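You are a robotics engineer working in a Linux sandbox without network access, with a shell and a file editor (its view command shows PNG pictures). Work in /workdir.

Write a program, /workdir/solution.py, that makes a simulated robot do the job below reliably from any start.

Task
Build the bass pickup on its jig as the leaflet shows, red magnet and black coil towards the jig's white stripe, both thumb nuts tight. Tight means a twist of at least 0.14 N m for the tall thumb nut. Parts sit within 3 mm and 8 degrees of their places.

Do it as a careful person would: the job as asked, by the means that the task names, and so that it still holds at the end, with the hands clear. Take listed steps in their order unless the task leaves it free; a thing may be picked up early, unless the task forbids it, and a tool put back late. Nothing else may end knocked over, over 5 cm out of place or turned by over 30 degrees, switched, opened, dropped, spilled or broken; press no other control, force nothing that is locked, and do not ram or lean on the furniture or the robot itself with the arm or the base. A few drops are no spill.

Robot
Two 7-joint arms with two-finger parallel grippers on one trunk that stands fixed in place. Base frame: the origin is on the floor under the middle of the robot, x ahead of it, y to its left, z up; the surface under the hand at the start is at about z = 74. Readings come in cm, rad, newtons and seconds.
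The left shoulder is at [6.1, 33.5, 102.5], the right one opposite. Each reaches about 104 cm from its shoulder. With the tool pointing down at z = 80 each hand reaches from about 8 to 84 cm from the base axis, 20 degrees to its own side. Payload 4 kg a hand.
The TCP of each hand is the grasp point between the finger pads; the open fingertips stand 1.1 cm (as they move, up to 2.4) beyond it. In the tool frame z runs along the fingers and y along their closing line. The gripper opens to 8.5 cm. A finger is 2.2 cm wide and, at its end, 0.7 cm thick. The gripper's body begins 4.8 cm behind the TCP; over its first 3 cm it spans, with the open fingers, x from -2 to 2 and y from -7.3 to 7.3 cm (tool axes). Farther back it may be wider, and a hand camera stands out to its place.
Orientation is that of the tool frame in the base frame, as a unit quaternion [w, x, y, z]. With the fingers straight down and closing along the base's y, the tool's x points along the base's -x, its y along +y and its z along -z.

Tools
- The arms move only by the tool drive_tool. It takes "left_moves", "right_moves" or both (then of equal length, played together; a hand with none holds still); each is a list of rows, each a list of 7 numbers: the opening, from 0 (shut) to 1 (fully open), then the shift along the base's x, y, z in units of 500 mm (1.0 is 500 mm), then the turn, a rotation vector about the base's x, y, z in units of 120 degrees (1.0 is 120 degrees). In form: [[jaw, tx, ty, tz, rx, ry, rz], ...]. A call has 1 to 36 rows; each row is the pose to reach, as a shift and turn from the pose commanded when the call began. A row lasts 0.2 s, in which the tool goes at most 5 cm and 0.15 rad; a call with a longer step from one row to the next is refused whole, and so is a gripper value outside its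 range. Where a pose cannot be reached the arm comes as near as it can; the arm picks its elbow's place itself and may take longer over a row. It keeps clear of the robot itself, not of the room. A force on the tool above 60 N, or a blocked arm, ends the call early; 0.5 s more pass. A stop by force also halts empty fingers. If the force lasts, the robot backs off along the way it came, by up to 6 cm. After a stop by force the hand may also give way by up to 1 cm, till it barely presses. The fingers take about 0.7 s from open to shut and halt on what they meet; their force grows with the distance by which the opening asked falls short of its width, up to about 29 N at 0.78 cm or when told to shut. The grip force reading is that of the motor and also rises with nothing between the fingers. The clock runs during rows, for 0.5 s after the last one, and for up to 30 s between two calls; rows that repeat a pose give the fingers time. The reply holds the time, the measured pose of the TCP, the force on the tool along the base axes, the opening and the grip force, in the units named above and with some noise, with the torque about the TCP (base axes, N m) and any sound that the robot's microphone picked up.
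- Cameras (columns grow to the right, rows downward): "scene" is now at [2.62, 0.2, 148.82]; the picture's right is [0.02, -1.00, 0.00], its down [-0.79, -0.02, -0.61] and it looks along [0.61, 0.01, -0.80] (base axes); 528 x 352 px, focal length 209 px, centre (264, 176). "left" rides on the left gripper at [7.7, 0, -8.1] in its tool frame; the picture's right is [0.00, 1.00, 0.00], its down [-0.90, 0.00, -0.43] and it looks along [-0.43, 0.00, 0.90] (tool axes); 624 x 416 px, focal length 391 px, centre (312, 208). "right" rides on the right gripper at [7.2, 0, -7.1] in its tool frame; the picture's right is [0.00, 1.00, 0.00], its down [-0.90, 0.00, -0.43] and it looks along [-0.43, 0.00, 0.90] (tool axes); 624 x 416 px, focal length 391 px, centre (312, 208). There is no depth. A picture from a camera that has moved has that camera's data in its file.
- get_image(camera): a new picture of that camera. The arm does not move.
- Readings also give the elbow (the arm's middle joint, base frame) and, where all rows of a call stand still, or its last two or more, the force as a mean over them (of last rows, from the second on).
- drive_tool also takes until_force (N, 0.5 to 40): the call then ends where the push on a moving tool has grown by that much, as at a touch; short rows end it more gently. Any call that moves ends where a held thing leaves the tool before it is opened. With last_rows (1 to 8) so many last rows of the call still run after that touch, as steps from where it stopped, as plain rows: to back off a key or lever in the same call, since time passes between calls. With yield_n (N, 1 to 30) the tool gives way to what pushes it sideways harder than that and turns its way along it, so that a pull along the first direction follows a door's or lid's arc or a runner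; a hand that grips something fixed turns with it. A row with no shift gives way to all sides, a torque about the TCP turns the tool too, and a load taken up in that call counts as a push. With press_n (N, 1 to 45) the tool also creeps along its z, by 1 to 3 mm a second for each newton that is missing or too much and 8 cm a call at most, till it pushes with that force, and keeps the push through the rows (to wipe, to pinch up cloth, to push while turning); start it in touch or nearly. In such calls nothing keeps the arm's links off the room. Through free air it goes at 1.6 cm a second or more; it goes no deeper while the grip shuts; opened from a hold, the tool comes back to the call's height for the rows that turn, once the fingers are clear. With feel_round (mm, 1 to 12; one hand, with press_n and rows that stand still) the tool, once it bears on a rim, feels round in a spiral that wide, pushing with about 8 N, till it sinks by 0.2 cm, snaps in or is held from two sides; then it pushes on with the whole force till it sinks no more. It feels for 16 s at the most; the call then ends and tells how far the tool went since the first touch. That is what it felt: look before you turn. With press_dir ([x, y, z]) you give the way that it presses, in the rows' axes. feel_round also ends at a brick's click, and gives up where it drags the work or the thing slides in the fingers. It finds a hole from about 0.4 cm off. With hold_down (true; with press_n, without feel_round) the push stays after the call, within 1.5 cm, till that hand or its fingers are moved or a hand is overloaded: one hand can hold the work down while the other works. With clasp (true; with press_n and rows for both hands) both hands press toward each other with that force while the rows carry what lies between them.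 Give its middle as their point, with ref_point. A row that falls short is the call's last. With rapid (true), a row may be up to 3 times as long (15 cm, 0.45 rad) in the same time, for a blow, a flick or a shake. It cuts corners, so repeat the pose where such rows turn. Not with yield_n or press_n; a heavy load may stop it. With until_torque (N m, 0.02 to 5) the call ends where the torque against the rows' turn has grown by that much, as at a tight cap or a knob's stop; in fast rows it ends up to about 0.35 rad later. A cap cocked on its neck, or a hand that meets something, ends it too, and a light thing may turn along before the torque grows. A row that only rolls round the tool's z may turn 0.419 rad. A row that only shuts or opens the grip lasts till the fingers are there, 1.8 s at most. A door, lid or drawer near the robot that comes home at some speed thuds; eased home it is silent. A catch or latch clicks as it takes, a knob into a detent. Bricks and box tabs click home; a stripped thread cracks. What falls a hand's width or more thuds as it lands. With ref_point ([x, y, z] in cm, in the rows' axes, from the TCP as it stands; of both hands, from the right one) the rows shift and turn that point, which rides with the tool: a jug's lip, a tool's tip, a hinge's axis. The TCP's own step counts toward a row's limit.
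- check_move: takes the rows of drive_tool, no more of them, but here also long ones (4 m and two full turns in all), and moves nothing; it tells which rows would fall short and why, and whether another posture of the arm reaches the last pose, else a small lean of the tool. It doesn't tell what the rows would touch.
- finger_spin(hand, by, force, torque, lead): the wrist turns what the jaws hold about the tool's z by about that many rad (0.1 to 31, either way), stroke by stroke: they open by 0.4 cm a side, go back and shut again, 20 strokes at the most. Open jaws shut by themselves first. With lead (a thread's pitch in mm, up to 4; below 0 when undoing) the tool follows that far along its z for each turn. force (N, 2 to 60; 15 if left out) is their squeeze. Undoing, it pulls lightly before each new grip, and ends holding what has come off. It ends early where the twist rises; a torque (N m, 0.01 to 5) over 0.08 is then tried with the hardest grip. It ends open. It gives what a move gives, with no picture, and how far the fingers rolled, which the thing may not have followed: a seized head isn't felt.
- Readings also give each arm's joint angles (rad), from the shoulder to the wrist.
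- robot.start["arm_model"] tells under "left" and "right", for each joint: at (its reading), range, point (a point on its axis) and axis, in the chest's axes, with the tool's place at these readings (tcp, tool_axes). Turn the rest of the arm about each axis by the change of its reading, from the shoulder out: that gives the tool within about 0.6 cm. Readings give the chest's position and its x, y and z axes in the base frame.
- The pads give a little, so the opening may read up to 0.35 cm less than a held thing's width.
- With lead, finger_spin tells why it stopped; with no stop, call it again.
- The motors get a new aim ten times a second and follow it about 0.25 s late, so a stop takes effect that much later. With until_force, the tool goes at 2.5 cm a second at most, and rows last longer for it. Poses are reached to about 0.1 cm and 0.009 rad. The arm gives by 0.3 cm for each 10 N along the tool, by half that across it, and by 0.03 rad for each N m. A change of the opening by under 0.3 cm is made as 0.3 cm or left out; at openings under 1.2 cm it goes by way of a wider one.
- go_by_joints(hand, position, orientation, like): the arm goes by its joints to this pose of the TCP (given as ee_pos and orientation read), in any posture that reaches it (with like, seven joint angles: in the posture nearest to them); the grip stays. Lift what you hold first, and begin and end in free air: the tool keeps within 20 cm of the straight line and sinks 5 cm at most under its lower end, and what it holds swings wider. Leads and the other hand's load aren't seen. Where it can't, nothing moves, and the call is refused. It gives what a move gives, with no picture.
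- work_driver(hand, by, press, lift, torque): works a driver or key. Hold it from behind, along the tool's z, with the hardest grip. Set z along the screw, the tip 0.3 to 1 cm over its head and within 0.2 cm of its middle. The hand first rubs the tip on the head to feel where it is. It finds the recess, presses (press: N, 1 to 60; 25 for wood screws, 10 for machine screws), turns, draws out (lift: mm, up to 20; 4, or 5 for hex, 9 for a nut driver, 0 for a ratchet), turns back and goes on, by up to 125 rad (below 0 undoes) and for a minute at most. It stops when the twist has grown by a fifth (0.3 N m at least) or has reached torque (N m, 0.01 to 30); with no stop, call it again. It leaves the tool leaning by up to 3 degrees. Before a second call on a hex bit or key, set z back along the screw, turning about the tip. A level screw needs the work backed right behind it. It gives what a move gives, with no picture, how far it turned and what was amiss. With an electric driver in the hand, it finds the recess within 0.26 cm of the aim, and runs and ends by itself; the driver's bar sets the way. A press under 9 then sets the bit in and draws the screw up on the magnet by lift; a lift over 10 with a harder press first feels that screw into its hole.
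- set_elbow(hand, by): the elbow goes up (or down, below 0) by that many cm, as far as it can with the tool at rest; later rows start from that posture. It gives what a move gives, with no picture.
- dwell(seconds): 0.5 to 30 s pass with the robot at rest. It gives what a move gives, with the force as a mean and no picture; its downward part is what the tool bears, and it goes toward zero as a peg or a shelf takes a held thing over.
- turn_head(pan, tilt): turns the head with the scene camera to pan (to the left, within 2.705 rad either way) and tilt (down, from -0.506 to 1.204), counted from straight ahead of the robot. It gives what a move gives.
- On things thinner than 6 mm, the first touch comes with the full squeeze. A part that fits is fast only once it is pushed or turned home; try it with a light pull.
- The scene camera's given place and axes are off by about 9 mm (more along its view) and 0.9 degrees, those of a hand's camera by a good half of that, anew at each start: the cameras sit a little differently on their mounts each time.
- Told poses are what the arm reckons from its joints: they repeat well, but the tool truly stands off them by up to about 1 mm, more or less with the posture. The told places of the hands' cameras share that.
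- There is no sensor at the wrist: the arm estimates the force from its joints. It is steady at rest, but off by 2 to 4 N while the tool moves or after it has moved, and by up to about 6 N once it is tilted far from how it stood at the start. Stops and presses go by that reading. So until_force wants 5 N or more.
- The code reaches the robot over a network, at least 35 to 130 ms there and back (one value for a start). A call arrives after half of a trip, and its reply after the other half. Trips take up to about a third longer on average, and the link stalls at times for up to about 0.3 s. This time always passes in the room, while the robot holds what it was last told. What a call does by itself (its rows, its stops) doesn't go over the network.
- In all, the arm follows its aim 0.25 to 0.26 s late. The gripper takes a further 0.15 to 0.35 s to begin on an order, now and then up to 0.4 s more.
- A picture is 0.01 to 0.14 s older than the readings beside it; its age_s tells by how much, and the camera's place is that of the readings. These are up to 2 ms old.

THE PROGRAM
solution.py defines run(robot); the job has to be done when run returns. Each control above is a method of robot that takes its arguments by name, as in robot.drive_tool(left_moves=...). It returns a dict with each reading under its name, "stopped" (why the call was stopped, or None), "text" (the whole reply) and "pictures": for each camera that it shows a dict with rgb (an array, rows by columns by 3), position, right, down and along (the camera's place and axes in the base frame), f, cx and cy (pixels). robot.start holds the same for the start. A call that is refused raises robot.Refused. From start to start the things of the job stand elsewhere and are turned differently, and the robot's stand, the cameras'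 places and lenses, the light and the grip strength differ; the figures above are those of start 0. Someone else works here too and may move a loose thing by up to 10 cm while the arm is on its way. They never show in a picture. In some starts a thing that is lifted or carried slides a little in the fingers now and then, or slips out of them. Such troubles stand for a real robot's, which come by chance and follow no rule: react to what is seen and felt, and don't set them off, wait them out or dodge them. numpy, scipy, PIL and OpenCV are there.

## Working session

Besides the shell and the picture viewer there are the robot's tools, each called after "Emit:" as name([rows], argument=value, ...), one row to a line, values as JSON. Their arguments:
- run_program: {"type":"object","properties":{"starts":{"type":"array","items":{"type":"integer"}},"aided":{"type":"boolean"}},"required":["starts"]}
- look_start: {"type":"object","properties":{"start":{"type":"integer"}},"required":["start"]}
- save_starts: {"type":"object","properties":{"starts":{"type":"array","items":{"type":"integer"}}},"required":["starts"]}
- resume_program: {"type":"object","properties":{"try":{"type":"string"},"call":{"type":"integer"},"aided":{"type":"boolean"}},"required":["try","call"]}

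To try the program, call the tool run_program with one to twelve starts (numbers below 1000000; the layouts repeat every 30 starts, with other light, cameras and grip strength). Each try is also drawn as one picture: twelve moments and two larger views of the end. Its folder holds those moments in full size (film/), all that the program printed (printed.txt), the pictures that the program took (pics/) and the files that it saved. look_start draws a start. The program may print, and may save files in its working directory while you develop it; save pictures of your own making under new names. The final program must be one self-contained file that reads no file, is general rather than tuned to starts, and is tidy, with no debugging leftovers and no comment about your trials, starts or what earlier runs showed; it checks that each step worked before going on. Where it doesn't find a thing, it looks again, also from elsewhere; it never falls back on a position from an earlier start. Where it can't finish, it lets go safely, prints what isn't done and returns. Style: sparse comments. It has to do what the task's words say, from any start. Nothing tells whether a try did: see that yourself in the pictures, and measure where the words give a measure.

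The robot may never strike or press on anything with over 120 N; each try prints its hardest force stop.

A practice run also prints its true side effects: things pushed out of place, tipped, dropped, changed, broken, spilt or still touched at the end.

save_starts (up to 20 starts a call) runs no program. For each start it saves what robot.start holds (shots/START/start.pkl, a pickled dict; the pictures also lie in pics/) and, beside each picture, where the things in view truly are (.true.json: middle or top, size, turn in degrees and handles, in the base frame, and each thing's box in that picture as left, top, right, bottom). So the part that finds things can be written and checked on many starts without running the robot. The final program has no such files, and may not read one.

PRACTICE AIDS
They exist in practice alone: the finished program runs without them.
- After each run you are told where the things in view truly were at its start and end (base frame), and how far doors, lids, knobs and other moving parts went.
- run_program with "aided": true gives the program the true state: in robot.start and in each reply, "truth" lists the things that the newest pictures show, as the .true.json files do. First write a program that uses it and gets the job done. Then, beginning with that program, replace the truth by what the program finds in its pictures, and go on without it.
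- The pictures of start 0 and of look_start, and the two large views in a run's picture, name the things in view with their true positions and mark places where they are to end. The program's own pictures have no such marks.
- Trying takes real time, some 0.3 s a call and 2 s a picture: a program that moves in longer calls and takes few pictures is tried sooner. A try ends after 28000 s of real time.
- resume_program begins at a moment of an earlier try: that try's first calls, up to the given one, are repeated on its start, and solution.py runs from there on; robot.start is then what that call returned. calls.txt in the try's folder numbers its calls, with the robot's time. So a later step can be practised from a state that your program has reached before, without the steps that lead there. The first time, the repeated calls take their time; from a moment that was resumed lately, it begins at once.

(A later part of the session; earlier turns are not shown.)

```bash
cd /workdir; cat dev/p6_find.py; cat dev/harness.py
```

```text
# ---------------------------------------------------------------- finding things

SCALE = 7.0


class Chart:
    """A view redrawn as seen from straight above on a level plane, with its edges by direction."""

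    def __init__(self, view, z, middle=None, reach=30.0):
        corners = view.on_plane(np.array([(0, 0), (0, 1), (1, 0), (1, 1)]) * view.size, z)[:, :2]
        middle = view.on_plane(view.centre, z)[:2] if middle is None else middle[:2]
        self.low = np.maximum(corners.min(0), middle - reach)
        size = np.maximum((np.minimum(corners.max(0), middle + reach) - self.low) * SCALE, 2).astype(int)
        self.view, self.z = view, z
        points = self.point(np.stack(np.meshgrid(np.arange(size[0]), np.arange(size[1])), -1))
        shrink = view.f / (view.camera[2, 3] - z) / SCALE
        image = view.redraw(points, 0.4 * shrink)
        self.tones = view.tones(image)
        light = cv2.GaussianBlur(image[..., :3].max(2), (0, 0), 2)[..., None] + 40
        gx, gy = (cv2.Scharr(image[..., :3], -1, *d) / (32 * light) for d in ((1, 0), (0, 1)))
        edges = np.dstack([(gx * gx - gy * gy).sum(2), (2 * gx * gy).sum(2)])
        strength = np.sqrt(np.linalg.norm(edges, axis=2, keepdims=True)) + 1e-6
        valid = cv2.erode(image[..., 3], np.ones((3, 3), np.uint8))[..., None] > 250
        edges = (valid * edges / (strength ** 2 + 0.045 ** 2)).astype(np.float32)
        self.edges = np.moveaxis(valid * (edges - cv2.GaussianBlur(edges, (0, 0), 3.5)), 2, 0)

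    def point(self, cells):
        xy = self.low + cells / SCALE
        return np.concatenate([xy, np.full_like(xy[..., :1], self.z)], -1)


class Ground:
    """All views redrawn on one level grid."""
    CELL = 0.25

    def __init__(self, views, z):
        self.points = np.stack(np.meshgrid(np.arange(32, 100, self.CELL), np.arange(-70, 60, self.CELL), [z]), -1)[:, :, 0]
        images = [view.redraw(self.points, 1.0) for view in views]
        self.tones = [view.tones(image) for view, image in zip(views, images)]
        self.sight = np.array([cv2.erode(image[..., 3], np.ones((5, 5))) > 250 for image in images])

    def patches(self, test, share, allowed=True):
        """The outlines of the wide patches that pass a test in this share of the views."""
        passed = (np.array([test(*tones) for tones in self.tones]) & self.sight).sum(0)
        mask = ((passed > share * self.sight.sum(0)) & allowed).astype(np.uint8)
        mask = ndimage.binary_fill_holes(cv2.morphologyEx(mask, cv2.MORPH_CLOSE, np.ones((4, 4), np.uint8)))
        mask = cv2.morphologyEx(mask.astype(np.uint8), cv2.MORPH_OPEN, cv2.getStructuringElement(cv2.MORPH_ELLIPSE, (15, 15)))
        contours = cv2.findContours(mask, cv2.RETR_EXTERNAL, cv2.CHAIN_APPROX_NONE)[0]
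        return [(self.points[0, 0, :2] + contour[:, 0] * self.CELL).astype(np.float32) for contour in contours]


def front_edge(rim):
    """The pose of the middle of a leaflet's foot, and its length, from the outline of its patch."""
    rim = rim[np.argsort(rim[:, 0])]
    front = rim[np.unique(rim[:, 1], return_index=True)[1]]
    lines = []
    for yaw in np.radians(np.arange(-15, 15.1, 0.5)):
        x = front @ (np.cos(yaw), np.sin(yaw))
        closeness = np.exp(-((x[:, None] - x) / 0.3) ** 2).sum(1)
        lines.append((closeness.max(), yaw, x[closeness.argmax()]))
    _, yaw, depth = max(lines)
    x, y = (front @ turn(yaw * Z)[:2, :2]).T
    along = y[x < depth + 0.5]
    if np.ptp(along) < LEAFLET_WIDTH - 1:
        along = y[x < depth + 2.5]
    return flat(0, 0, 0, yaw) @ flat(depth, (along.min() + along.max()) / 2, 0), np.ptp(along)


def scan(charts, lie, count, least, colour=None, yaws=None):
    """For each chart the best (score, chart, point, yaw) at which the outline of a lie fits its edges."""
    if yaws is None:
        period = 2 * np.pi / len(lie.twins)
        yaws = period * spread(period, min(0.36 / lie.radius, 0.26))
    size = np.max([chart.edges.shape[1:] for chart in charts], axis=0)
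    size = [fft.next_fast_len(int(max(n, 2 * lie.radius * SCALE) + 8), True) for n in size]
    spectra = fft.rfft2(np.array([np.pad(chart.edges, [(0, 0), *((0, a - b) for a, b in zip(size, chart.edges.shape[1:]))])
                                  for chart in charts]))
    best = np.full((len(charts), *size), -1, np.float32)
    turned = np.zeros_like(best)
    for yaw in yaws:
        cells = -(lie.plan @ turn(yaw * Z).T)[:, :2] * SCALE
        pattern = np.zeros((2, *size), np.float32)
        for corner, (k, wave) in itertools.product(itertools.product((0, 1), repeat=2), enumerate((np.cos, np.sin))):
            cell = np.floor(cells).astype(int) + corner
            share = np.prod(1 - np.abs(cells - cell), axis=1) / len(cells)
            np.add.at(pattern[k], (cell[:, 1], cell[:, 0]), share * wave(2 * (lie.plan_normals + yaw)))
        pattern = fft.rfft2(pattern)
        for spectrum, top, way in zip(spectra, best, turned):
            score = fft.irfft2(spectrum[0] * pattern[0] + spectrum[1] * pattern[1], size)
            way[score > top] = yaw
            np.maximum(top, score, out=top)
    found = []
    for chart, top, way in zip(charts, best, turned):
        if colour is not None:
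            share = cv2.GaussianBlur(colour(*chart.tones).astype(np.float32), (0, 0), SCALE * min(0.15 * lie.radius, 0.3))
            top = top[:share.shape[0], :share.shape[1]] * (share > 0.4)
        rows, columns = np.nonzero((top == cv2.dilate(top, np.ones((11, 11), np.uint8))) & (top > least))
        for k in np.argsort(-top[rows, columns])[:count]:
            r, c = rows[k], columns[k]
            found.append((top[r, c], chart, chart.point(np.array([c, r], float)), way[r, c]))
    return sorted(found, key=lambda item: -item[0])


def colour_share(thing, views, screen=None):
    """How much of a thing's face has the colour of its kind."""
    face, shares = apply(thing.pose, thing.lie.face), []
    for view in views:
        seen = view.shows(face)
        if screen is not None:
            seen &= ~screen.hides(face, view.camera[:3, 3], 0.03)
        if seen.mean() > 0.25:
            u, v = view.pixels(face[seen]).round().astype(int).T
            shares.append(thing.kind.colour(*view.tones(view.rgb[v, u].astype(float))).mean())
    return np.mean(shares) if shares else 0.0


def turned_doubt(rotation, shifts, turns):
    """The covariance of a pose from standard deviations along the axes of a rotation."""
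    axes = np.kron(np.eye(2), rotation[:3, :3])
    return axes @ np.diag(np.square([*shifts, *turns])) @ axes.T


def calibrate(hand, views, jig):
    """Finds how the camera sits on the hand from several views of the jig, and returns the jig's pose."""
    lie = JIG.upright
    for first in (True, False):
        fits = []
        for view in views:
            start = jig
            if first:
                found = scan([Chart(view, jig[2, 3], jig[:3, 3], 14)], lie, 1, 0.1, yaws=yaw_of(jig) + np.array([-0.025, 0, 0.025]))
                if not found:
                    continue
                start = flat(*found[0][2], found[0][3])
            result = fit(lie.shape, start, [view], (0.5, 0.5, 0.8, 0.03, 0.03, 0.03), COARSE if first else FINE)
            if result.score > 0.25:
                fits.append((view, inv(view.camera) @ result.pose, np.linalg.inv(np.linalg.cholesky(
                    result.covariance + np.diag(np.square([0.02] * 3 + [0.001] * 3))))))
        if len(fits) < 3:
            raise Trouble(f"the {hand.side} camera saw too little of the jig")

        def errors(x):
            mount, t = nudged(hand.nominal, x[:6]), flat(*x[6:])
            return np.concatenate([weight @ difference(view.tool @ mount @ seen, t) for view, seen, weight in fits]
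                                  + [x[:3] / 0.6, x[3:6] / 0.01, [(x[8] - TABLE - JIG_HEIGHT) / 0.06]])

        x = optimize.least_squares(errors, np.r_[np.zeros(6), jig[:3, 3], yaw_of(jig)], loss="soft_l1", f_scale=2).x
        hand.mount, jig = nudged(hand.nominal, x[:6]), flat(*x[6:])
    return jig


import pickle, os, time, json
np.set_printoptions(precision=2, suppress=True, linewidth=200)
DEV = dict(calls=0, n=0, truth={}, t0=time.time(), file=None)
_print = print


def print(*a, **k):
    if DEV['file'] is None: DEV['file'] = open('log.txt', 'w')
    _print(*a, file=DEV['file'], flush=True)
    if not k.get('hide'): _print('c%d' % DEV['calls'], *a, flush=True)


def overlay(view, items, scale=2):
    im = cv2.resize(view.rgb, None, fx=scale, fy=scale, interpolation=cv2.INTER_CUBIC)
    for item in items:
        p, uv, n, _ = edge_samples(view, item[0], item[1], item[2] if len(item) > 2 else None)
        if len(p) == 0: continue
        off, bel, best = match_edges(view, uv, n, 1.0)
        for u, b in zip(uv, best):
            cv2.circle(im, tuple(int(round(((x + 0.5) * scale - 0.5) * 16)) for x in u), 16, (0, 255, 0) if b > 0.3 else (255, 0, 255), -1, cv2.LINE_AA, 4)
    return im


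def pack(v): return dict(side=v.hand.side, png=cv2.imencode('.png', v.rgb)[1], tool=v.tool, gap=v.gap, told=v.hand.told_turn)


def log(*words, views=(), items=(), quiet=False, truth=None, state=None, survey=None):
    if quiet or DEV.get('mute'): return
    def f(w):
        if isinstance(w, (float, np.floating)): return '%.2f' % w
        if isinstance(w, (list, tuple)): return '[' + ' '.join(f(x) for x in w) + ']'
        if isinstance(w, np.ndarray) and w.size == 6: return '[%.2f %.2f %.2f|%.3f %.3f %.3f]' % tuple(w)
        return str(w)
    tag = ''
    if truth is not None:
        tag += ' T' + f([(t['centre'], t['yaw'], t['tilt']) for t in DEV['truth'] if truth.kind.name.split()[-1] in t['name'] and truth.kind.name.split()[0] in t['name'] and 'board' not in t['name'] and np.linalg.norm(np.array(t['centre'][:2]) - truth.position[:2]) < (1.2 if truth.kind is POLE else 4)])
    for v in views:
        DEV['n'] += 1; tag += ' <o%03d=c%d>' % (DEV['n'], getattr(v, 'call', 0))
        cv2.imwrite('o%03d.jpg' % DEV['n'], overlay(v, items)[:, :, ::-1], [cv2.IMWRITE_JPEG_QUALITY, 85])
    print('c%d' % DEV['calls'], *map(f, words), tag, hide=True)
    if state is not None: save_state(state)
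    if survey is not None:
        job, vs = survey
        pickle.dump(dict(views=[pack(v) for v in vs], mounts={h.side: h.mount for h in job.hands}, jig=job.room.jig.pose), open('survey2.pkl', 'wb'))
        save_state(job)


_look = Hand.look
def look(self):
    v = _look(self); v.call = DEV['calls']
    os.makedirs('views', exist_ok=True)
    d = pack(v); d.update(mount=self.mount, grey=self.grey, truth=DEV['truth'], f=v.f, centre=v.centre)
    pickle.dump(d, open('views/%d.pkl' % v.call, 'wb'))
    return v
Hand.look = look


def instrument(robot):
    for name in ('drive_tool', 'get_image', 'go_by_joints', 'finger_spin', 'dwell', 'check_move', 'set_elbow', 'turn_head'):
        def wrap_call(fn, name):
            def call(**k):
                DEV['calls'] += 1
                r = fn(**k)
                if name == 'get_image': DEV['truth'] = r.get('truth', [])
                if 'sound' in r.get('text', '') or 'microphone' in r.get('text', ''): log('SOUND', [l for l in r['text'].split('\n') if 'sound' in l or 'microphone' in l])
                return r
            return call
        setattr(robot, name, wrap_call(getattr(robot, name), name))


def save_state(job):
    room = job.room
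    def th(t): return dict(kind=PARTS.index(t.kind), lie=t.kind.lies.index(t.lie), pose=t.pose, seat=job.seats.index(t.seat) if t.seat else None, score=t.score)
    st = dict(calls=DEV['calls'], table=room.table, boards=room.boards.solids, trays=[(TRAY.lies.index(t.lie), t.pose) for t in room.trays], furn=room.furniture.solids, jig=room.jig.pose,
              things=[th(t) for t in room.things], out=[h.side for h in job.out],
              hands=[dict({k: getattr(h, k) for k in ('reading', 'told_turn', 'nominal', 'mount', 'jaw', 'grey')}, arm=h.arm.__dict__) for h in job.hands])
    os.makedirs('states', exist_ok=True)
    pickle.dump(st, open('states/%d.pkl' % DEV['calls'], 'wb'))


def load_state(robot, path):
    st = pickle.load(open(path, 'rb'))
    job = Job.__new__(Job); job.robot = robot; room = job.room = Room()
    job.seats, job.tight, job.doubts, job.last_seen = [], set(), [], {}
    DEV['calls'] = st['calls']
    room.table = st['table']; room.boards.solids = st['boards']; room.furniture.solids = st['furn']
    if 'trays' in st: room.set_boards([Thing(TRAY, TRAY.lies[l], p) for l, p in st['trays']])
    room.jig = Thing(JIG, JIG.upright, st['jig'])
    seats = {JIG: Seat(JIG, None, room.jig.pose)}; seats[JIG].fill(room.jig, room.jig.pose)
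    for kind, base, place in LEAFLET:
        seats[kind] = Seat(kind, seats[base], room.jig.pose @ pose(place)); job.seats.append(seats[kind])
    for t in st['things']:
        k = PARTS[t['kind']]; x = Thing(k, k.lies[t['lie']], t['pose'], t['score']); room.things.append(x)
        if t['seat'] is not None: job.seats[t['seat']].fill(x, t['pose'])
    job.hands = []
    for side, d in zip(SIDES, st['hands']):
        h = Hand.__new__(Hand); h.robot = robot; h.side = side; h.sign = 1 if side == 'left' else -1
        h.__dict__.update({k: v for k, v in d.items() if k != 'arm'})
        h.arm = Arm.__new__(Arm); h.arm.__dict__.update(d['arm']); h.note({}); h.load = None
        job.hands.append(h)
    job.left, job.right = job.hands
    job.out = [h for h in job.hands if h.side in st['out']]
    job.planner = Planner(room, job.hands)
    return job


def load_view(job, path):
    d = pickle.load(open(path, 'rb')); h = job.hands[SIDES.index(d['side'])]
    v = View(h, dict(rgb=cv2.imdecode(d['png'], 1), f=d['f'], cx=d['centre'][0] + .5, cy=d['centre'][1] + .5), d['tool'], d['gap']); v.truth = d['truth']
    return v


_run = run
def run(robot):
    instrument(robot)
    _run(robot)
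    print('real time %d s, cpu %d s' % (time.time() - DEV['t0'], time.process_time()))
```

```bash
cd /workdir; cat dev/p7_plan.py
```

```text
# ---------------------------------------------------------------- what is on the table

class Room:
    """What is known of the table and of everything on it."""

    def __init__(self):
        self.table = TABLE
        self.boards, self.furniture = Shape(), Shape()
        self.jig = None
        self.trays, self.things, self.phantoms = [], [], []

    def loose(self, kind=None):
        return [thing for thing in self.things if thing.seat is None and kind in (None, thing.kind)]

    def missing(self, kind):
        return kind.count - sum(thing.kind is kind for thing in self.things)

    def forget(self, thing):
        if thing in self.things:
            self.things.remove(thing)
        if thing.seat is not None:
            thing.seat.thing = None

    def solids(self, without=(), loose=True, furniture=True):
        s = self.furniture.grown(0) if furniture else Shape()
        for thing in self.things + [self.jig] * (self.jig is not None):
            if thing not in without and (loose or thing.seat is not None):
                s.add(thing.lie.shape, thing.pose, edges=False)
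        return s

    def support(self, points):
        """The heights of the table, boards and work under points."""
        return np.maximum(self.boards.heights(points, self.table), self.solids(furniture=False, loose=False).heights(points, 0))

    def settled(self, lie, t):
        """The pose in which a thing would come to rest at this place."""
        level = flat(*t[:2, 3], 0, yaw_of(t))
        ground = self.support(apply(level, lie.sole))
        under = ground - lie.sole[:, 2] + lie.sole[:, 2].min()
        if np.ptp(ground) < 0.05 or len(lie.twins) > 2:
            return shifted(level, under.max() * Z)
        rolling = (0, 0) if lie.rolls else (-0.6, 0.6)
        z, a, b = optimize.linprog([1, *lie.middle[:2]], -np.column_stack([np.ones(len(under)), lie.sole[:, :2]]), -under,
                                   bounds=[(None, None), (-0.6, 0.6), rolling]).x
        return level @ pose(z * Z, frame((-a, -b, 1), X))

    def refine(self, thing, views, sigmas=MEDIUM, instead_of=None):
        """Fits a loose thing to the views, resting on its support if that fits as well as any other pose."""
        lie, screen = thing.lie, self.solids([thing, instead_of])
        views = [view for view in views if view.shows(thing.outline).mean() > 0.35]
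        turns = np.array((0.003,) * 3 if len(lie.twins) > 2 else (0.003 if lie.rolls else 0.2, 0.2, 0.1))
        result = fit(lie.shape, thing.pose, views, turned_doubt(thing.pose, (0.5, 0.5, 0.5), turns), sigmas, screen)
        rest = self.settled(lie, result.pose)
        if angle_between(rest[:3, 2], Z) < 0.01:
            doubt = turned_doubt(rest, (0.3, 0.3, 0.02), np.minimum(turns, (0.002, 0.002, 1)))
        else:
            doubt = turned_doubt(rest, (0.3, 0.3, 0.06), np.minimum(turns, (0.04, 0.04, 1)))
        resting = fit(lie.shape, rest, views, doubt, FINE, screen)
        sunk = apply(result.pose, lie.middle)[2] < apply(rest, lie.middle)[2] and rest[2, 3] < self.table + BOARD + 0.1
        if resting.score > result.score - (0.08 if lie.rolls else 0.04) or sunk and angle_between(rest[:3, 2], Z) < 0.01:
            result = resting
        thing.pose, thing.score = result.pose, result.score * min(1.0, result.seen / 1.2)
        return thing

    def crowded(self, thing):
        """Whether a thing would take up the room of another, or lie sunk in the table."""
        points = np.vstack([thing.outline, apply(thing.pose, thing.lie.face - 0.2 * Z)])
        others = self.solids([thing]).add(self.boards, np.eye(4), edges=False)
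        sunk = (np.minimum(others.distance(points), points[:, 2] - self.table) < -0.2).mean()
        return sunk > 0.12 or (others.distance(apply(thing.pose, thing.lie.core)) < 0).mean() > 0.4

    def on_bolt(self, point):
        return np.linalg.norm(np.abs(apply(inv(self.jig.pose), point))[:2] - (BOLT, 0)) < 1.2

    def sight(self, thing, views):
        """In how many of the views a thing would show, counting parts of it."""
        face, screen = apply(thing.pose, thing.lie.face), self.solids([thing])
        return sum((view.shows(face) & ~screen.hides(face, view.camera[:3, 3], 0.03)).mean() for view in views)

    def candidates(self, kind, views, near=None, reach=30.0):
        """Things of a kind that the views show and that are not known yet, the surest first."""
        found = []
        for lie in kind.lies[:1 + kind.lies[-1].rolls]:
            charts = [Chart(view, self.table + 0.3 + lie.top, near, reach) for view in views]
            tried = []
            for _, chart, point, yaw in scan(charts, lie, 2 + 2 * kind.count, 0.2, kind.colour)[:8 + 8 * kind.count]:
                if any(np.linalg.norm(point - other) < 0.6 and abs(wrap(yaw - way, 2 * np.pi / len(lie.twins))) < 0.3
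                       for other, way in tried):
                    continue
                tried.append((point, yaw))
                eye, z = chart.view.camera[:3, 3], self.support(point[None])[0]
                point = eye + (point - eye) * (z + lie.top - eye[2]) / (point[2] - eye[2])
                thing = Thing(kind, lie, self.settled(lie, flat(*point, yaw)))
                if self.solids().distance(point[None] - 0.1 * Z)[0] < -0.05 or self.on_bolt(point):
                    continue
                self.refine(thing, views, COARSE if lie.radius > 3 else MEDIUM)
                if colour_share(thing, views) > 0.3 and not self.crowded(thing) and not self.on_bolt(thing.position):
                    found.append(thing)
        return sorted(found, key=lambda thing: -thing.score)

    def accept(self, found, leniency):
        for thing in found:
            refuted = sum(other.kind is thing.kind and np.linalg.norm(other.position - thing.position) < 1.0 for other in self.phantoms)
            least = (0.36 if thing.lie.rolls else 0.44) - leniency + 0.12 * refuted
            log("candidate", thing.kind.name, thing.kind.lies.index(thing.lie), thing.score, least, thing.position, quiet=thing.score < least - 0.1 or not self.missing(thing.kind) or self.crowded(thing))
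            if self.missing(thing.kind) and thing.score > least and thing not in self.things and not self.crowded(thing):
                self.things.append(thing)

    def add_things(self, kind, views, near=None, reach=30.0, leniency=0.0):
        """Notes the missing things of a kind that the views show, with a second try at the doubtful ones."""
        if not views or not self.missing(kind):
            return
        found = self.candidates(kind, views, near, reach)
        self.accept(found, 0.0)
        closer, tried = [], []
        for guess in found:
            if self.missing(kind) and len(tried) < 4 and guess.score > 0.2 and guess not in self.things and not self.crowded(guess) \
                    and all(np.linalg.norm(guess.position - place) > 2.5 for place in tried):
                tried.append(guess.position)
                closer += self.candidates(kind, views, guess.position, kind.lies[-1].radius + 2.5)
        self.accept(sorted(found + closer, key=lambda thing: -thing.score), leniency)

    def set_boards(self, trays):
        self.trays, self.boards = trays, Shape()
        for tray in trays:
            self.boards.add(tray.lie.shape, tray.pose, edges=False)

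    def find_boards(self, views):
        trays = []
        for rim in Ground(views, self.table + BOARD).patches(wooden, 0.5):
            middle, size, degrees = cv2.minAreaRect(rim)
            if np.prod(size) > 200:
                best, lie = max(((fit(lie.shape, flat(*middle, self.table, np.radians(degrees + way)), views, LEVEL, COARSE), lie)
                                 for lie in TRAY.lies for way in range(0, 360, 90)), key=lambda pair: pair[0].score)
                log("board", best.pose[:2, 3], np.degrees(yaw_of(best.pose)), best.score)
                if best.score > 0.3:
                    trays.append(Thing(TRAY, lie, best.pose))
        self.set_boards(trays)

    def follow_boards(self, views):
        """Finds a board again that has been moved, and takes what lay on it along."""
        screen = self.solids()
        for tray in self.trays:
            stayed = fit(tray.lie.shape, tray.pose, views, LEVEL, FINE, screen)
            log("board", tray.position, stayed.score, stayed.seen)
            if stayed.seen < 0.4 or stayed.score > 0.42:
                continue
            charts = [Chart(view, self.table + BOARD, tray.position, 26) for view in views]
            fits = [fit(tray.lie.shape, flat(*point[:2], self.table, yaw), views, LEVEL, COARSE)
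                    for _, _, point, yaw in scan(charts, tray.lie, 3, 0.08, yaws=yaw_of(tray.pose) + np.arange(-0.3, 0.3, 0.025))
                    if np.linalg.norm(point - tray.position) < 12]
            best = max(fits, key=lambda result: result.score * min(result.seen, 1), default=stayed)
            log("board moved", best.pose[:2, 3], best.score, best.seen)
            if best.score > max(stayed.score + 0.1, 0.36):
                for thing in self.loose():
                    if tray.lie.shape.distance(apply(inv(tray.pose), thing.outline * (1, 1, 0) + (self.table + 0.4) * Z)).max() < 0:
                        thing.pose = best.pose @ inv(tray.pose) @ thing.pose
                tray.pose = best.pose
        self.set_boards(self.trays)

    def find_furniture(self, views):
        """Finds the leaflets behind the work and the valve beside it, beyond which stands an amplifier."""
        ground, valve, fits = Ground(views, self.table), make_valve(), []
        known = self.solids().add(self.boards, np.eye(4), edges=False).distance(ground.points.reshape(-1, 3) + 0.4 * Z)
        for rim in ground.patches(covered, 0.7, known.reshape(ground.points.shape[:2]) > 1.6):
            middle = cv2.minAreaRect(rim)[0]
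            if middle[0] < self.jig.position[0] + 15:
                fits.append(fit(valve, flat(*middle, self.table), views, LEVEL, COARSE))
                continue
            foot, length = front_edge(rim)
            if length > 8:
                card = Shape().solid(14, length, 0, 0, 30, (7, 0))
                self.furniture.add(card, foot @ pose(self.table * Z, turn(LEAFLET_LEAN * Y)), edges=False)
                log("leaflet", foot[:2, 3], np.degrees(yaw_of(foot)), length)
        best = max(fits, key=lambda result: result.score, default=None)
        if best is not None and best.score > 0.42:
            self.furniture.add(valve.grown(0.15).solid(23, 28, 0, 0, 18.5, (3, 21.5)), flat(*best.pose[:3, 3]), edges=False)
            log("valve", best.pose[:2, 3], best.score)

    def find_all(self, views):
        self.find_boards(views)
        for kind in PARTS:
            if kind is RED:
                self.find_furniture(views)
            self.add_things(kind, views, leniency=0.1)

    def clearance(self, tool, gaps, solids):
        """How far the hand stays from the solids, and how far from the table and its boards."""
        beside = below = 2.0
        for gap in gaps:
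            skin, room = hand_skin(round(gap, 1))
            points = apply(tool, skin)
            beside = min(beside, (solids.distance(points) - room).min())
            below = min(below, (np.minimum(points[:, 2] - self.table, self.boards.distance(points)) - room).min())
        return beside, below

    def free_for(self, hand, gap=None, margin=0.6):
        """A test of whether the hand, and what it holds, can pass through a pose."""
        load = hand.load
        solids = self.solids([load.thing] if load else [])

        def free(tool):
            if min(self.clearance(tool, [hand.gap if gap is None else gap], solids)) < margin:
                return False
            if load is None:
                return True
            points = apply(tool @ load.pose, load.thing.lie.outline)
            return min(solids.distance(points).min(), self.boards.distance(points).min(),
                       points[:, 2].min() - self.table) >= margin

        return free


# ---------------------------------------------------------------- planning

class Load:
    """A thing in the fingers, with its pose in the tool's frame."""

    def __init__(self, thing, t, width):
        self.thing, self.pose, self.width = thing, t, width
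        self.score = 1.0

    @property
    def tool(self):
        return inv(self.pose)


class Plan:
    """Taking a thing to a goal: to a seat if one is named, else to a bare place, where it then has the given lie.

    If level is set, the thing is not lifted but slid from that pose.
    """

    def __init__(self, thing, cost, hand, hold, twin, opening, goal, drop):
        self.thing, self.cost, self.hand, self.hold, self.twin = thing, cost, hand, hold, twin
        self.opening, self.goal, self.drop = opening, goal, drop
        self.seat, self.lie, self.level = None, thing.lie, None

    @property
    def grasp(self):
        return (self.thing.pose if self.level is None else self.level) @ self.twin @ self.hold.tool


def cheapest(options, rate):
    """The best of (least cost, option) pairs. rate gives (further cost, detail), or None for a useless option."""
    best = None
    for least, option in sorted(options, key=lambda pair: pair[0]):
        if best is not None and best[0] <= least + 0.05:
            break
        rated = rate(option)
        if rated is not None and (best is None or least + rated[0] < best[0]):
            best = least + rated[0], option, rated[1]
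    return best


def twist(hand, tool):
    """The cost of having the camera anywhere but on the far side of the hand."""
    outward = (tool[:3, 3] - hand.arm.shoulder)[:2]
    return 0.05 * angle_between(outward, np.cross(tool[:3, 1], -Z)[:2]) ** 2


def in_range(hand, tool):
    return tool[2, 2] < -0.5 and np.linalg.norm(apply(tool, hand.arm.wrist) - hand.arm.shoulder) < hand.arm.span


def workable(hand, tool):
    """The cost of the arm's posture for a pose that it is to come to from above, or None."""
    posture = hand.arm.posture(tool) if in_range(hand, tool) else None
    return None if posture is None or hand.arm.posture(shifted(tool, 5 * Z)) is None else posture[1]


class Planner:
    def __init__(self, room, hands):
        self.room, self.hands = room, hands

    def best_pick(self, hand, thing, hold, solids):
        def rate(twin):
            tool = thing.pose @ twin @ hold.tool
            if not in_range(hand, tool):
                return None
            best = None
            for side, extra in ((0.3, 0.8), (0.5, 0.3), (0.9, 0)):
                opening = min(hold.width + 2 * side, FULL_GAP)
                beside, below = self.room.clearance(tool, (opening, hold.width) if best is None else (opening,), solids)
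                if beside < 0.05 or below < -0.03:
                    break
                cost = extra + 3 * max(0, 0.5 - beside)
                best = (cost, opening) if best is None or cost < best[0] else best
            strain = best and workable(hand, tool)
            return None if strain is None else (strain + best[0], best[1])

        return cheapest([(twist(hand, thing.pose @ twin @ hold.tool), twin) for twin in thing.lie.twins], rate)

    def least_drop(self, tool, width, highest, solids):
        """How far above a pose the fingers have room to let go, or None."""
        def has_room(drop):
            beside, below = self.room.clearance(shifted(tool, drop * Z), (width + RELEASE, width), solids)
            return beside > 0.08 and below > 0.05

        if has_room(0):
            return 0.0
        if not highest or not has_room(highest):
            return None
        drops = np.linspace(0, highest, int(highest * 10) + 1)
        return drops[bisect.bisect_left(drops, True, 1, len(drops) - 1, key=has_room)]

    def best_place(self, hand, hold, goals, highest, solids):
        def rate(goal):
            strain = workable(hand, goal @ hold.tool)
            drop = None if strain is None else self.least_drop(goal @ hold.tool, hold.width, highest, solids)
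            return None if drop is None else (strain + drop, drop)

        return cheapest([(cost + twist(hand, goal @ hold.tool), goal) for cost, goal in goals], rate)

    def plan(self, thing, options, goals, highest, loose=True):
        """The best way to take a thing to one of the (cost, pose) goals, or None."""
        solids = self.room.solids([thing], loose)

        def rate(option):
            hand, hold = option
            pick = self.best_pick(hand, thing, hold, solids)
            place = pick and self.best_place(hand, hold, goals, highest, solids)
            return place and (pick[0] + place[0], (*pick[1:], *place[1:]))

        best = cheapest([(hold.cost + 0.4 * (hand.side == "left"), (hand, hold)) for hand in self.hands for hold in options], rate)
        return best and Plan(thing, best[0], *best[1], *best[2])

    def free_spots(self, thing, avoid=None, count=6):
        """(cost, pose) of bare places within easy reach of the right hand."""
        room = self.room
        solids = room.solids([thing]).add(room.boards, np.eye(4), edges=False)
        grid = np.array(list(itertools.product(np.arange(36, 68, 2.0), np.arange(-58, 16, 2.0), [room.table + 0.4])))
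        space = solids.distance(grid, 16.0) - thing.lie.radius
        if avoid is not None:
            space = np.minimum(space, np.linalg.norm(grid - avoid, axis=1) - thing.lie.radius - 4)
        reach = np.linalg.norm((grid - self.hands[1].arm.shoulder)[:, :2], axis=1)
        costs = 0.25 * np.maximum(0, 6 - space) + 0.1 * np.maximum(0, np.abs(reach - 47) - 10)
        costs += 0.02 * sum(np.linalg.norm(grid - other.position, axis=1) for other in (thing, room.jig))
        chosen = []
        for i in np.argsort(costs):
            if len(chosen) < count and space[i] > 2.0 and reach[i] < 64 and all(np.linalg.norm(grid[i] - grid[k]) > 7 for k in chosen):
                chosen.append(i)
        return [(costs[i], flat(*grid[i, :2], room.table, yaw)) for i in chosen for yaw in np.arange(8) * np.pi / 4]

    def to_seat(self, thing, seat, loose=True):
        plan = self.plan(thing, thing.lie.holds, seat.goals(), thing.kind.drop, loose)
        if plan is not None:
            plan.seat = seat
        return plan

    def upright(self, thing, loose=True):
        """Stands a lying thing up on a bare place."""
        goals = [(cost, spot @ inv(thing.lie.rest)) for cost, spot in self.free_spots(thing)]
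        plan = self.plan(thing, thing.lie.turning_holds, goals, 0 if thing.lie.rolls else 0.8, loose)
        if plan is not None:
            plan.lie = thing.kind.upright
        return plan

    def aside(self, thing, avoid, loose=True):
        """Lays a thing on a bare place, turned so that the right hand can go on with it."""
        hold, solids = (thing.lie.turning_holds or thing.lie.holds)[0], self.room.solids([thing])
        goals = []
        for cost, spot in self.free_spots(thing, avoid):
            onward = self.best_pick(self.hands[1], Thing(thing.kind, thing.lie, spot), hold, solids) if thing.lie.turning_holds else (0,)
            if onward is not None:
                goals.append((cost + onward[0], spot))
        return self.plan(thing, thing.lie.holds + thing.lie.spare_holds, goals, 0.3, loose)

    def slide(self, thing):
        """Slides a thing that no hold fits to a place where one does."""
        room, lie = self.room, thing.lie
        solids = room.solids([thing])
        level = flat(*thing.position[:2], apply(thing.pose, lie.middle)[2] - lie.middle[2], yaw_of(thing.pose))

        def gaps(move, share):
            t = nudged(thing.pose, share * move)
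            points = apply(t, np.vstack([lie.outline, lie.core]))
            return np.array([solids.distance(points).min(), room.boards.distance(points + 0.15 * Z).min()])

        def rate(move):
            if any((gaps(move, share) < np.minimum(gaps(move, 0), 0.3) - 0.06).any() for share in np.linspace(0.1, 1, 10)):
                return None
            goal = nudged(level, move)
            there = Thing(thing.kind, lie, room.settled(lie, goal))
            pick = cheapest([(hold.cost, (hand, there, hold, solids)) for hand in self.hands for hold in lie.holds[::4] + lie.spare_holds[::3]],
                            lambda option: self.best_pick(*option))
            press = pick and cheapest([(hold.cost + twist(hand, level @ twin @ hold.tool), (hand, hold, twin))
                                       for hand in self.hands for hold in lie.presses for twin in lie.twins],
                                      lambda option: self.rate_press(*option, (level, nudged(level, move / 2), goal), solids))
            return press and (0.5 * pick[0] + press[0], (*press[1], press[1][1].width, goal, 0.0))

        moves = [(0.2 * length + abs(angle), np.array([length * np.cos(way), length * np.sin(way), 0, 0, 0, angle]))
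                 for length in (3, 6) for way in yaw_of(level) + np.arange(8) * np.pi / 4 for angle in ((0,) if lie.rolls else (0, 0.6, -0.6))]
        best = cheapest(moves, rate)
        plan = best and Plan(thing, best[0], *best[2])
        if plan:
            plan.level = level
        return plan

    def rate_press(self, hand, hold, twin, poses, solids):
        strains = [workable(hand, t @ twin @ hold.tool) for t in poses]
        if None in strains or any(self.room.clearance(t @ twin @ hold.tool, [hold.width], solids)[0] < 0.15 for t in poses):
            return None
        return max(strains), None

    def in_the_way(self, plan):
        """The other loose things that the hand would meet."""
        poses = (plan.grasp, plan.opening), (shifted(plan.goal, plan.drop * Z) @ plan.hold.tool, plan.hold.width + RELEASE)
        return [other for other in self.room.loose() if other is not plan.thing and any(
            self.room.clearance(tool, (gap, plan.hold.width), Shape().add(other.lie.shape, other.pose, edges=False))[0] < 0.1
            for tool, gap in poses)]

    def covering(self, seat):
        """The loose things of other kinds that lie on a seat or in the way down to it."""
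        column = Shape()
        for height in np.arange(0, seat.kind.entry + 2):
            column.add(seat.kind.upright.shape, shifted(seat.pose, height * Z), edges=False)
        return [other for other in self.room.loose() if column.distance(other.outline).min() < 0.3
                and not (other.kind is seat.kind and other.kind.count == 1)]

    def next_move(self, seat):
        """The plan that fills a seat, or else one that prepares for it; None if there is neither."""
        covering = self.covering(seat)
        things = [thing for thing in self.room.loose(seat.kind) if thing in covering or not covering]
        if covering and not things:
            return self.clear(covering, seat.position)
        things.sort(key=lambda thing: np.linalg.norm(thing.position - seat.position))
        standing = [thing for thing in things if thing.lie is seat.kind.upright and len(covering) < 2]
        lying = [thing for thing in things if thing.lie is not seat.kind.upright]
        for plans in ((self.to_seat(thing, seat) for thing in standing), (self.upright(thing) for thing in lying)):
            best = None
            for plan in filter(None, plans):
                best = plan if best is None or plan.cost < best.cost else best
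                if best.cost < 1.0:
                    break
            if best is not None:
                return best
        for thing in things:
            wish = self.to_seat(thing, seat, False) if thing in standing else None
            plan = wish and self.clear(self.in_the_way(wish), thing.position, 0) or self.clear([thing], seat.position)
            if plan is not None:
                return plan
        return None

    def clear(self, things, avoid, depth=1):
        """A plan that moves one of the things away, or first what hems it in."""
        for thing in things:
            plan = thing.lie.rolls and self.upright(thing) or self.aside(thing, avoid)
            if plan:
                return plan
        for thing in things if depth else ():
            wish = self.aside(thing, avoid, False)
            plan = wish and self.clear(self.in_the_way(wish), thing.position, depth - 1) or self.slide(thing)
            if plan:
                return plan
        return None
```

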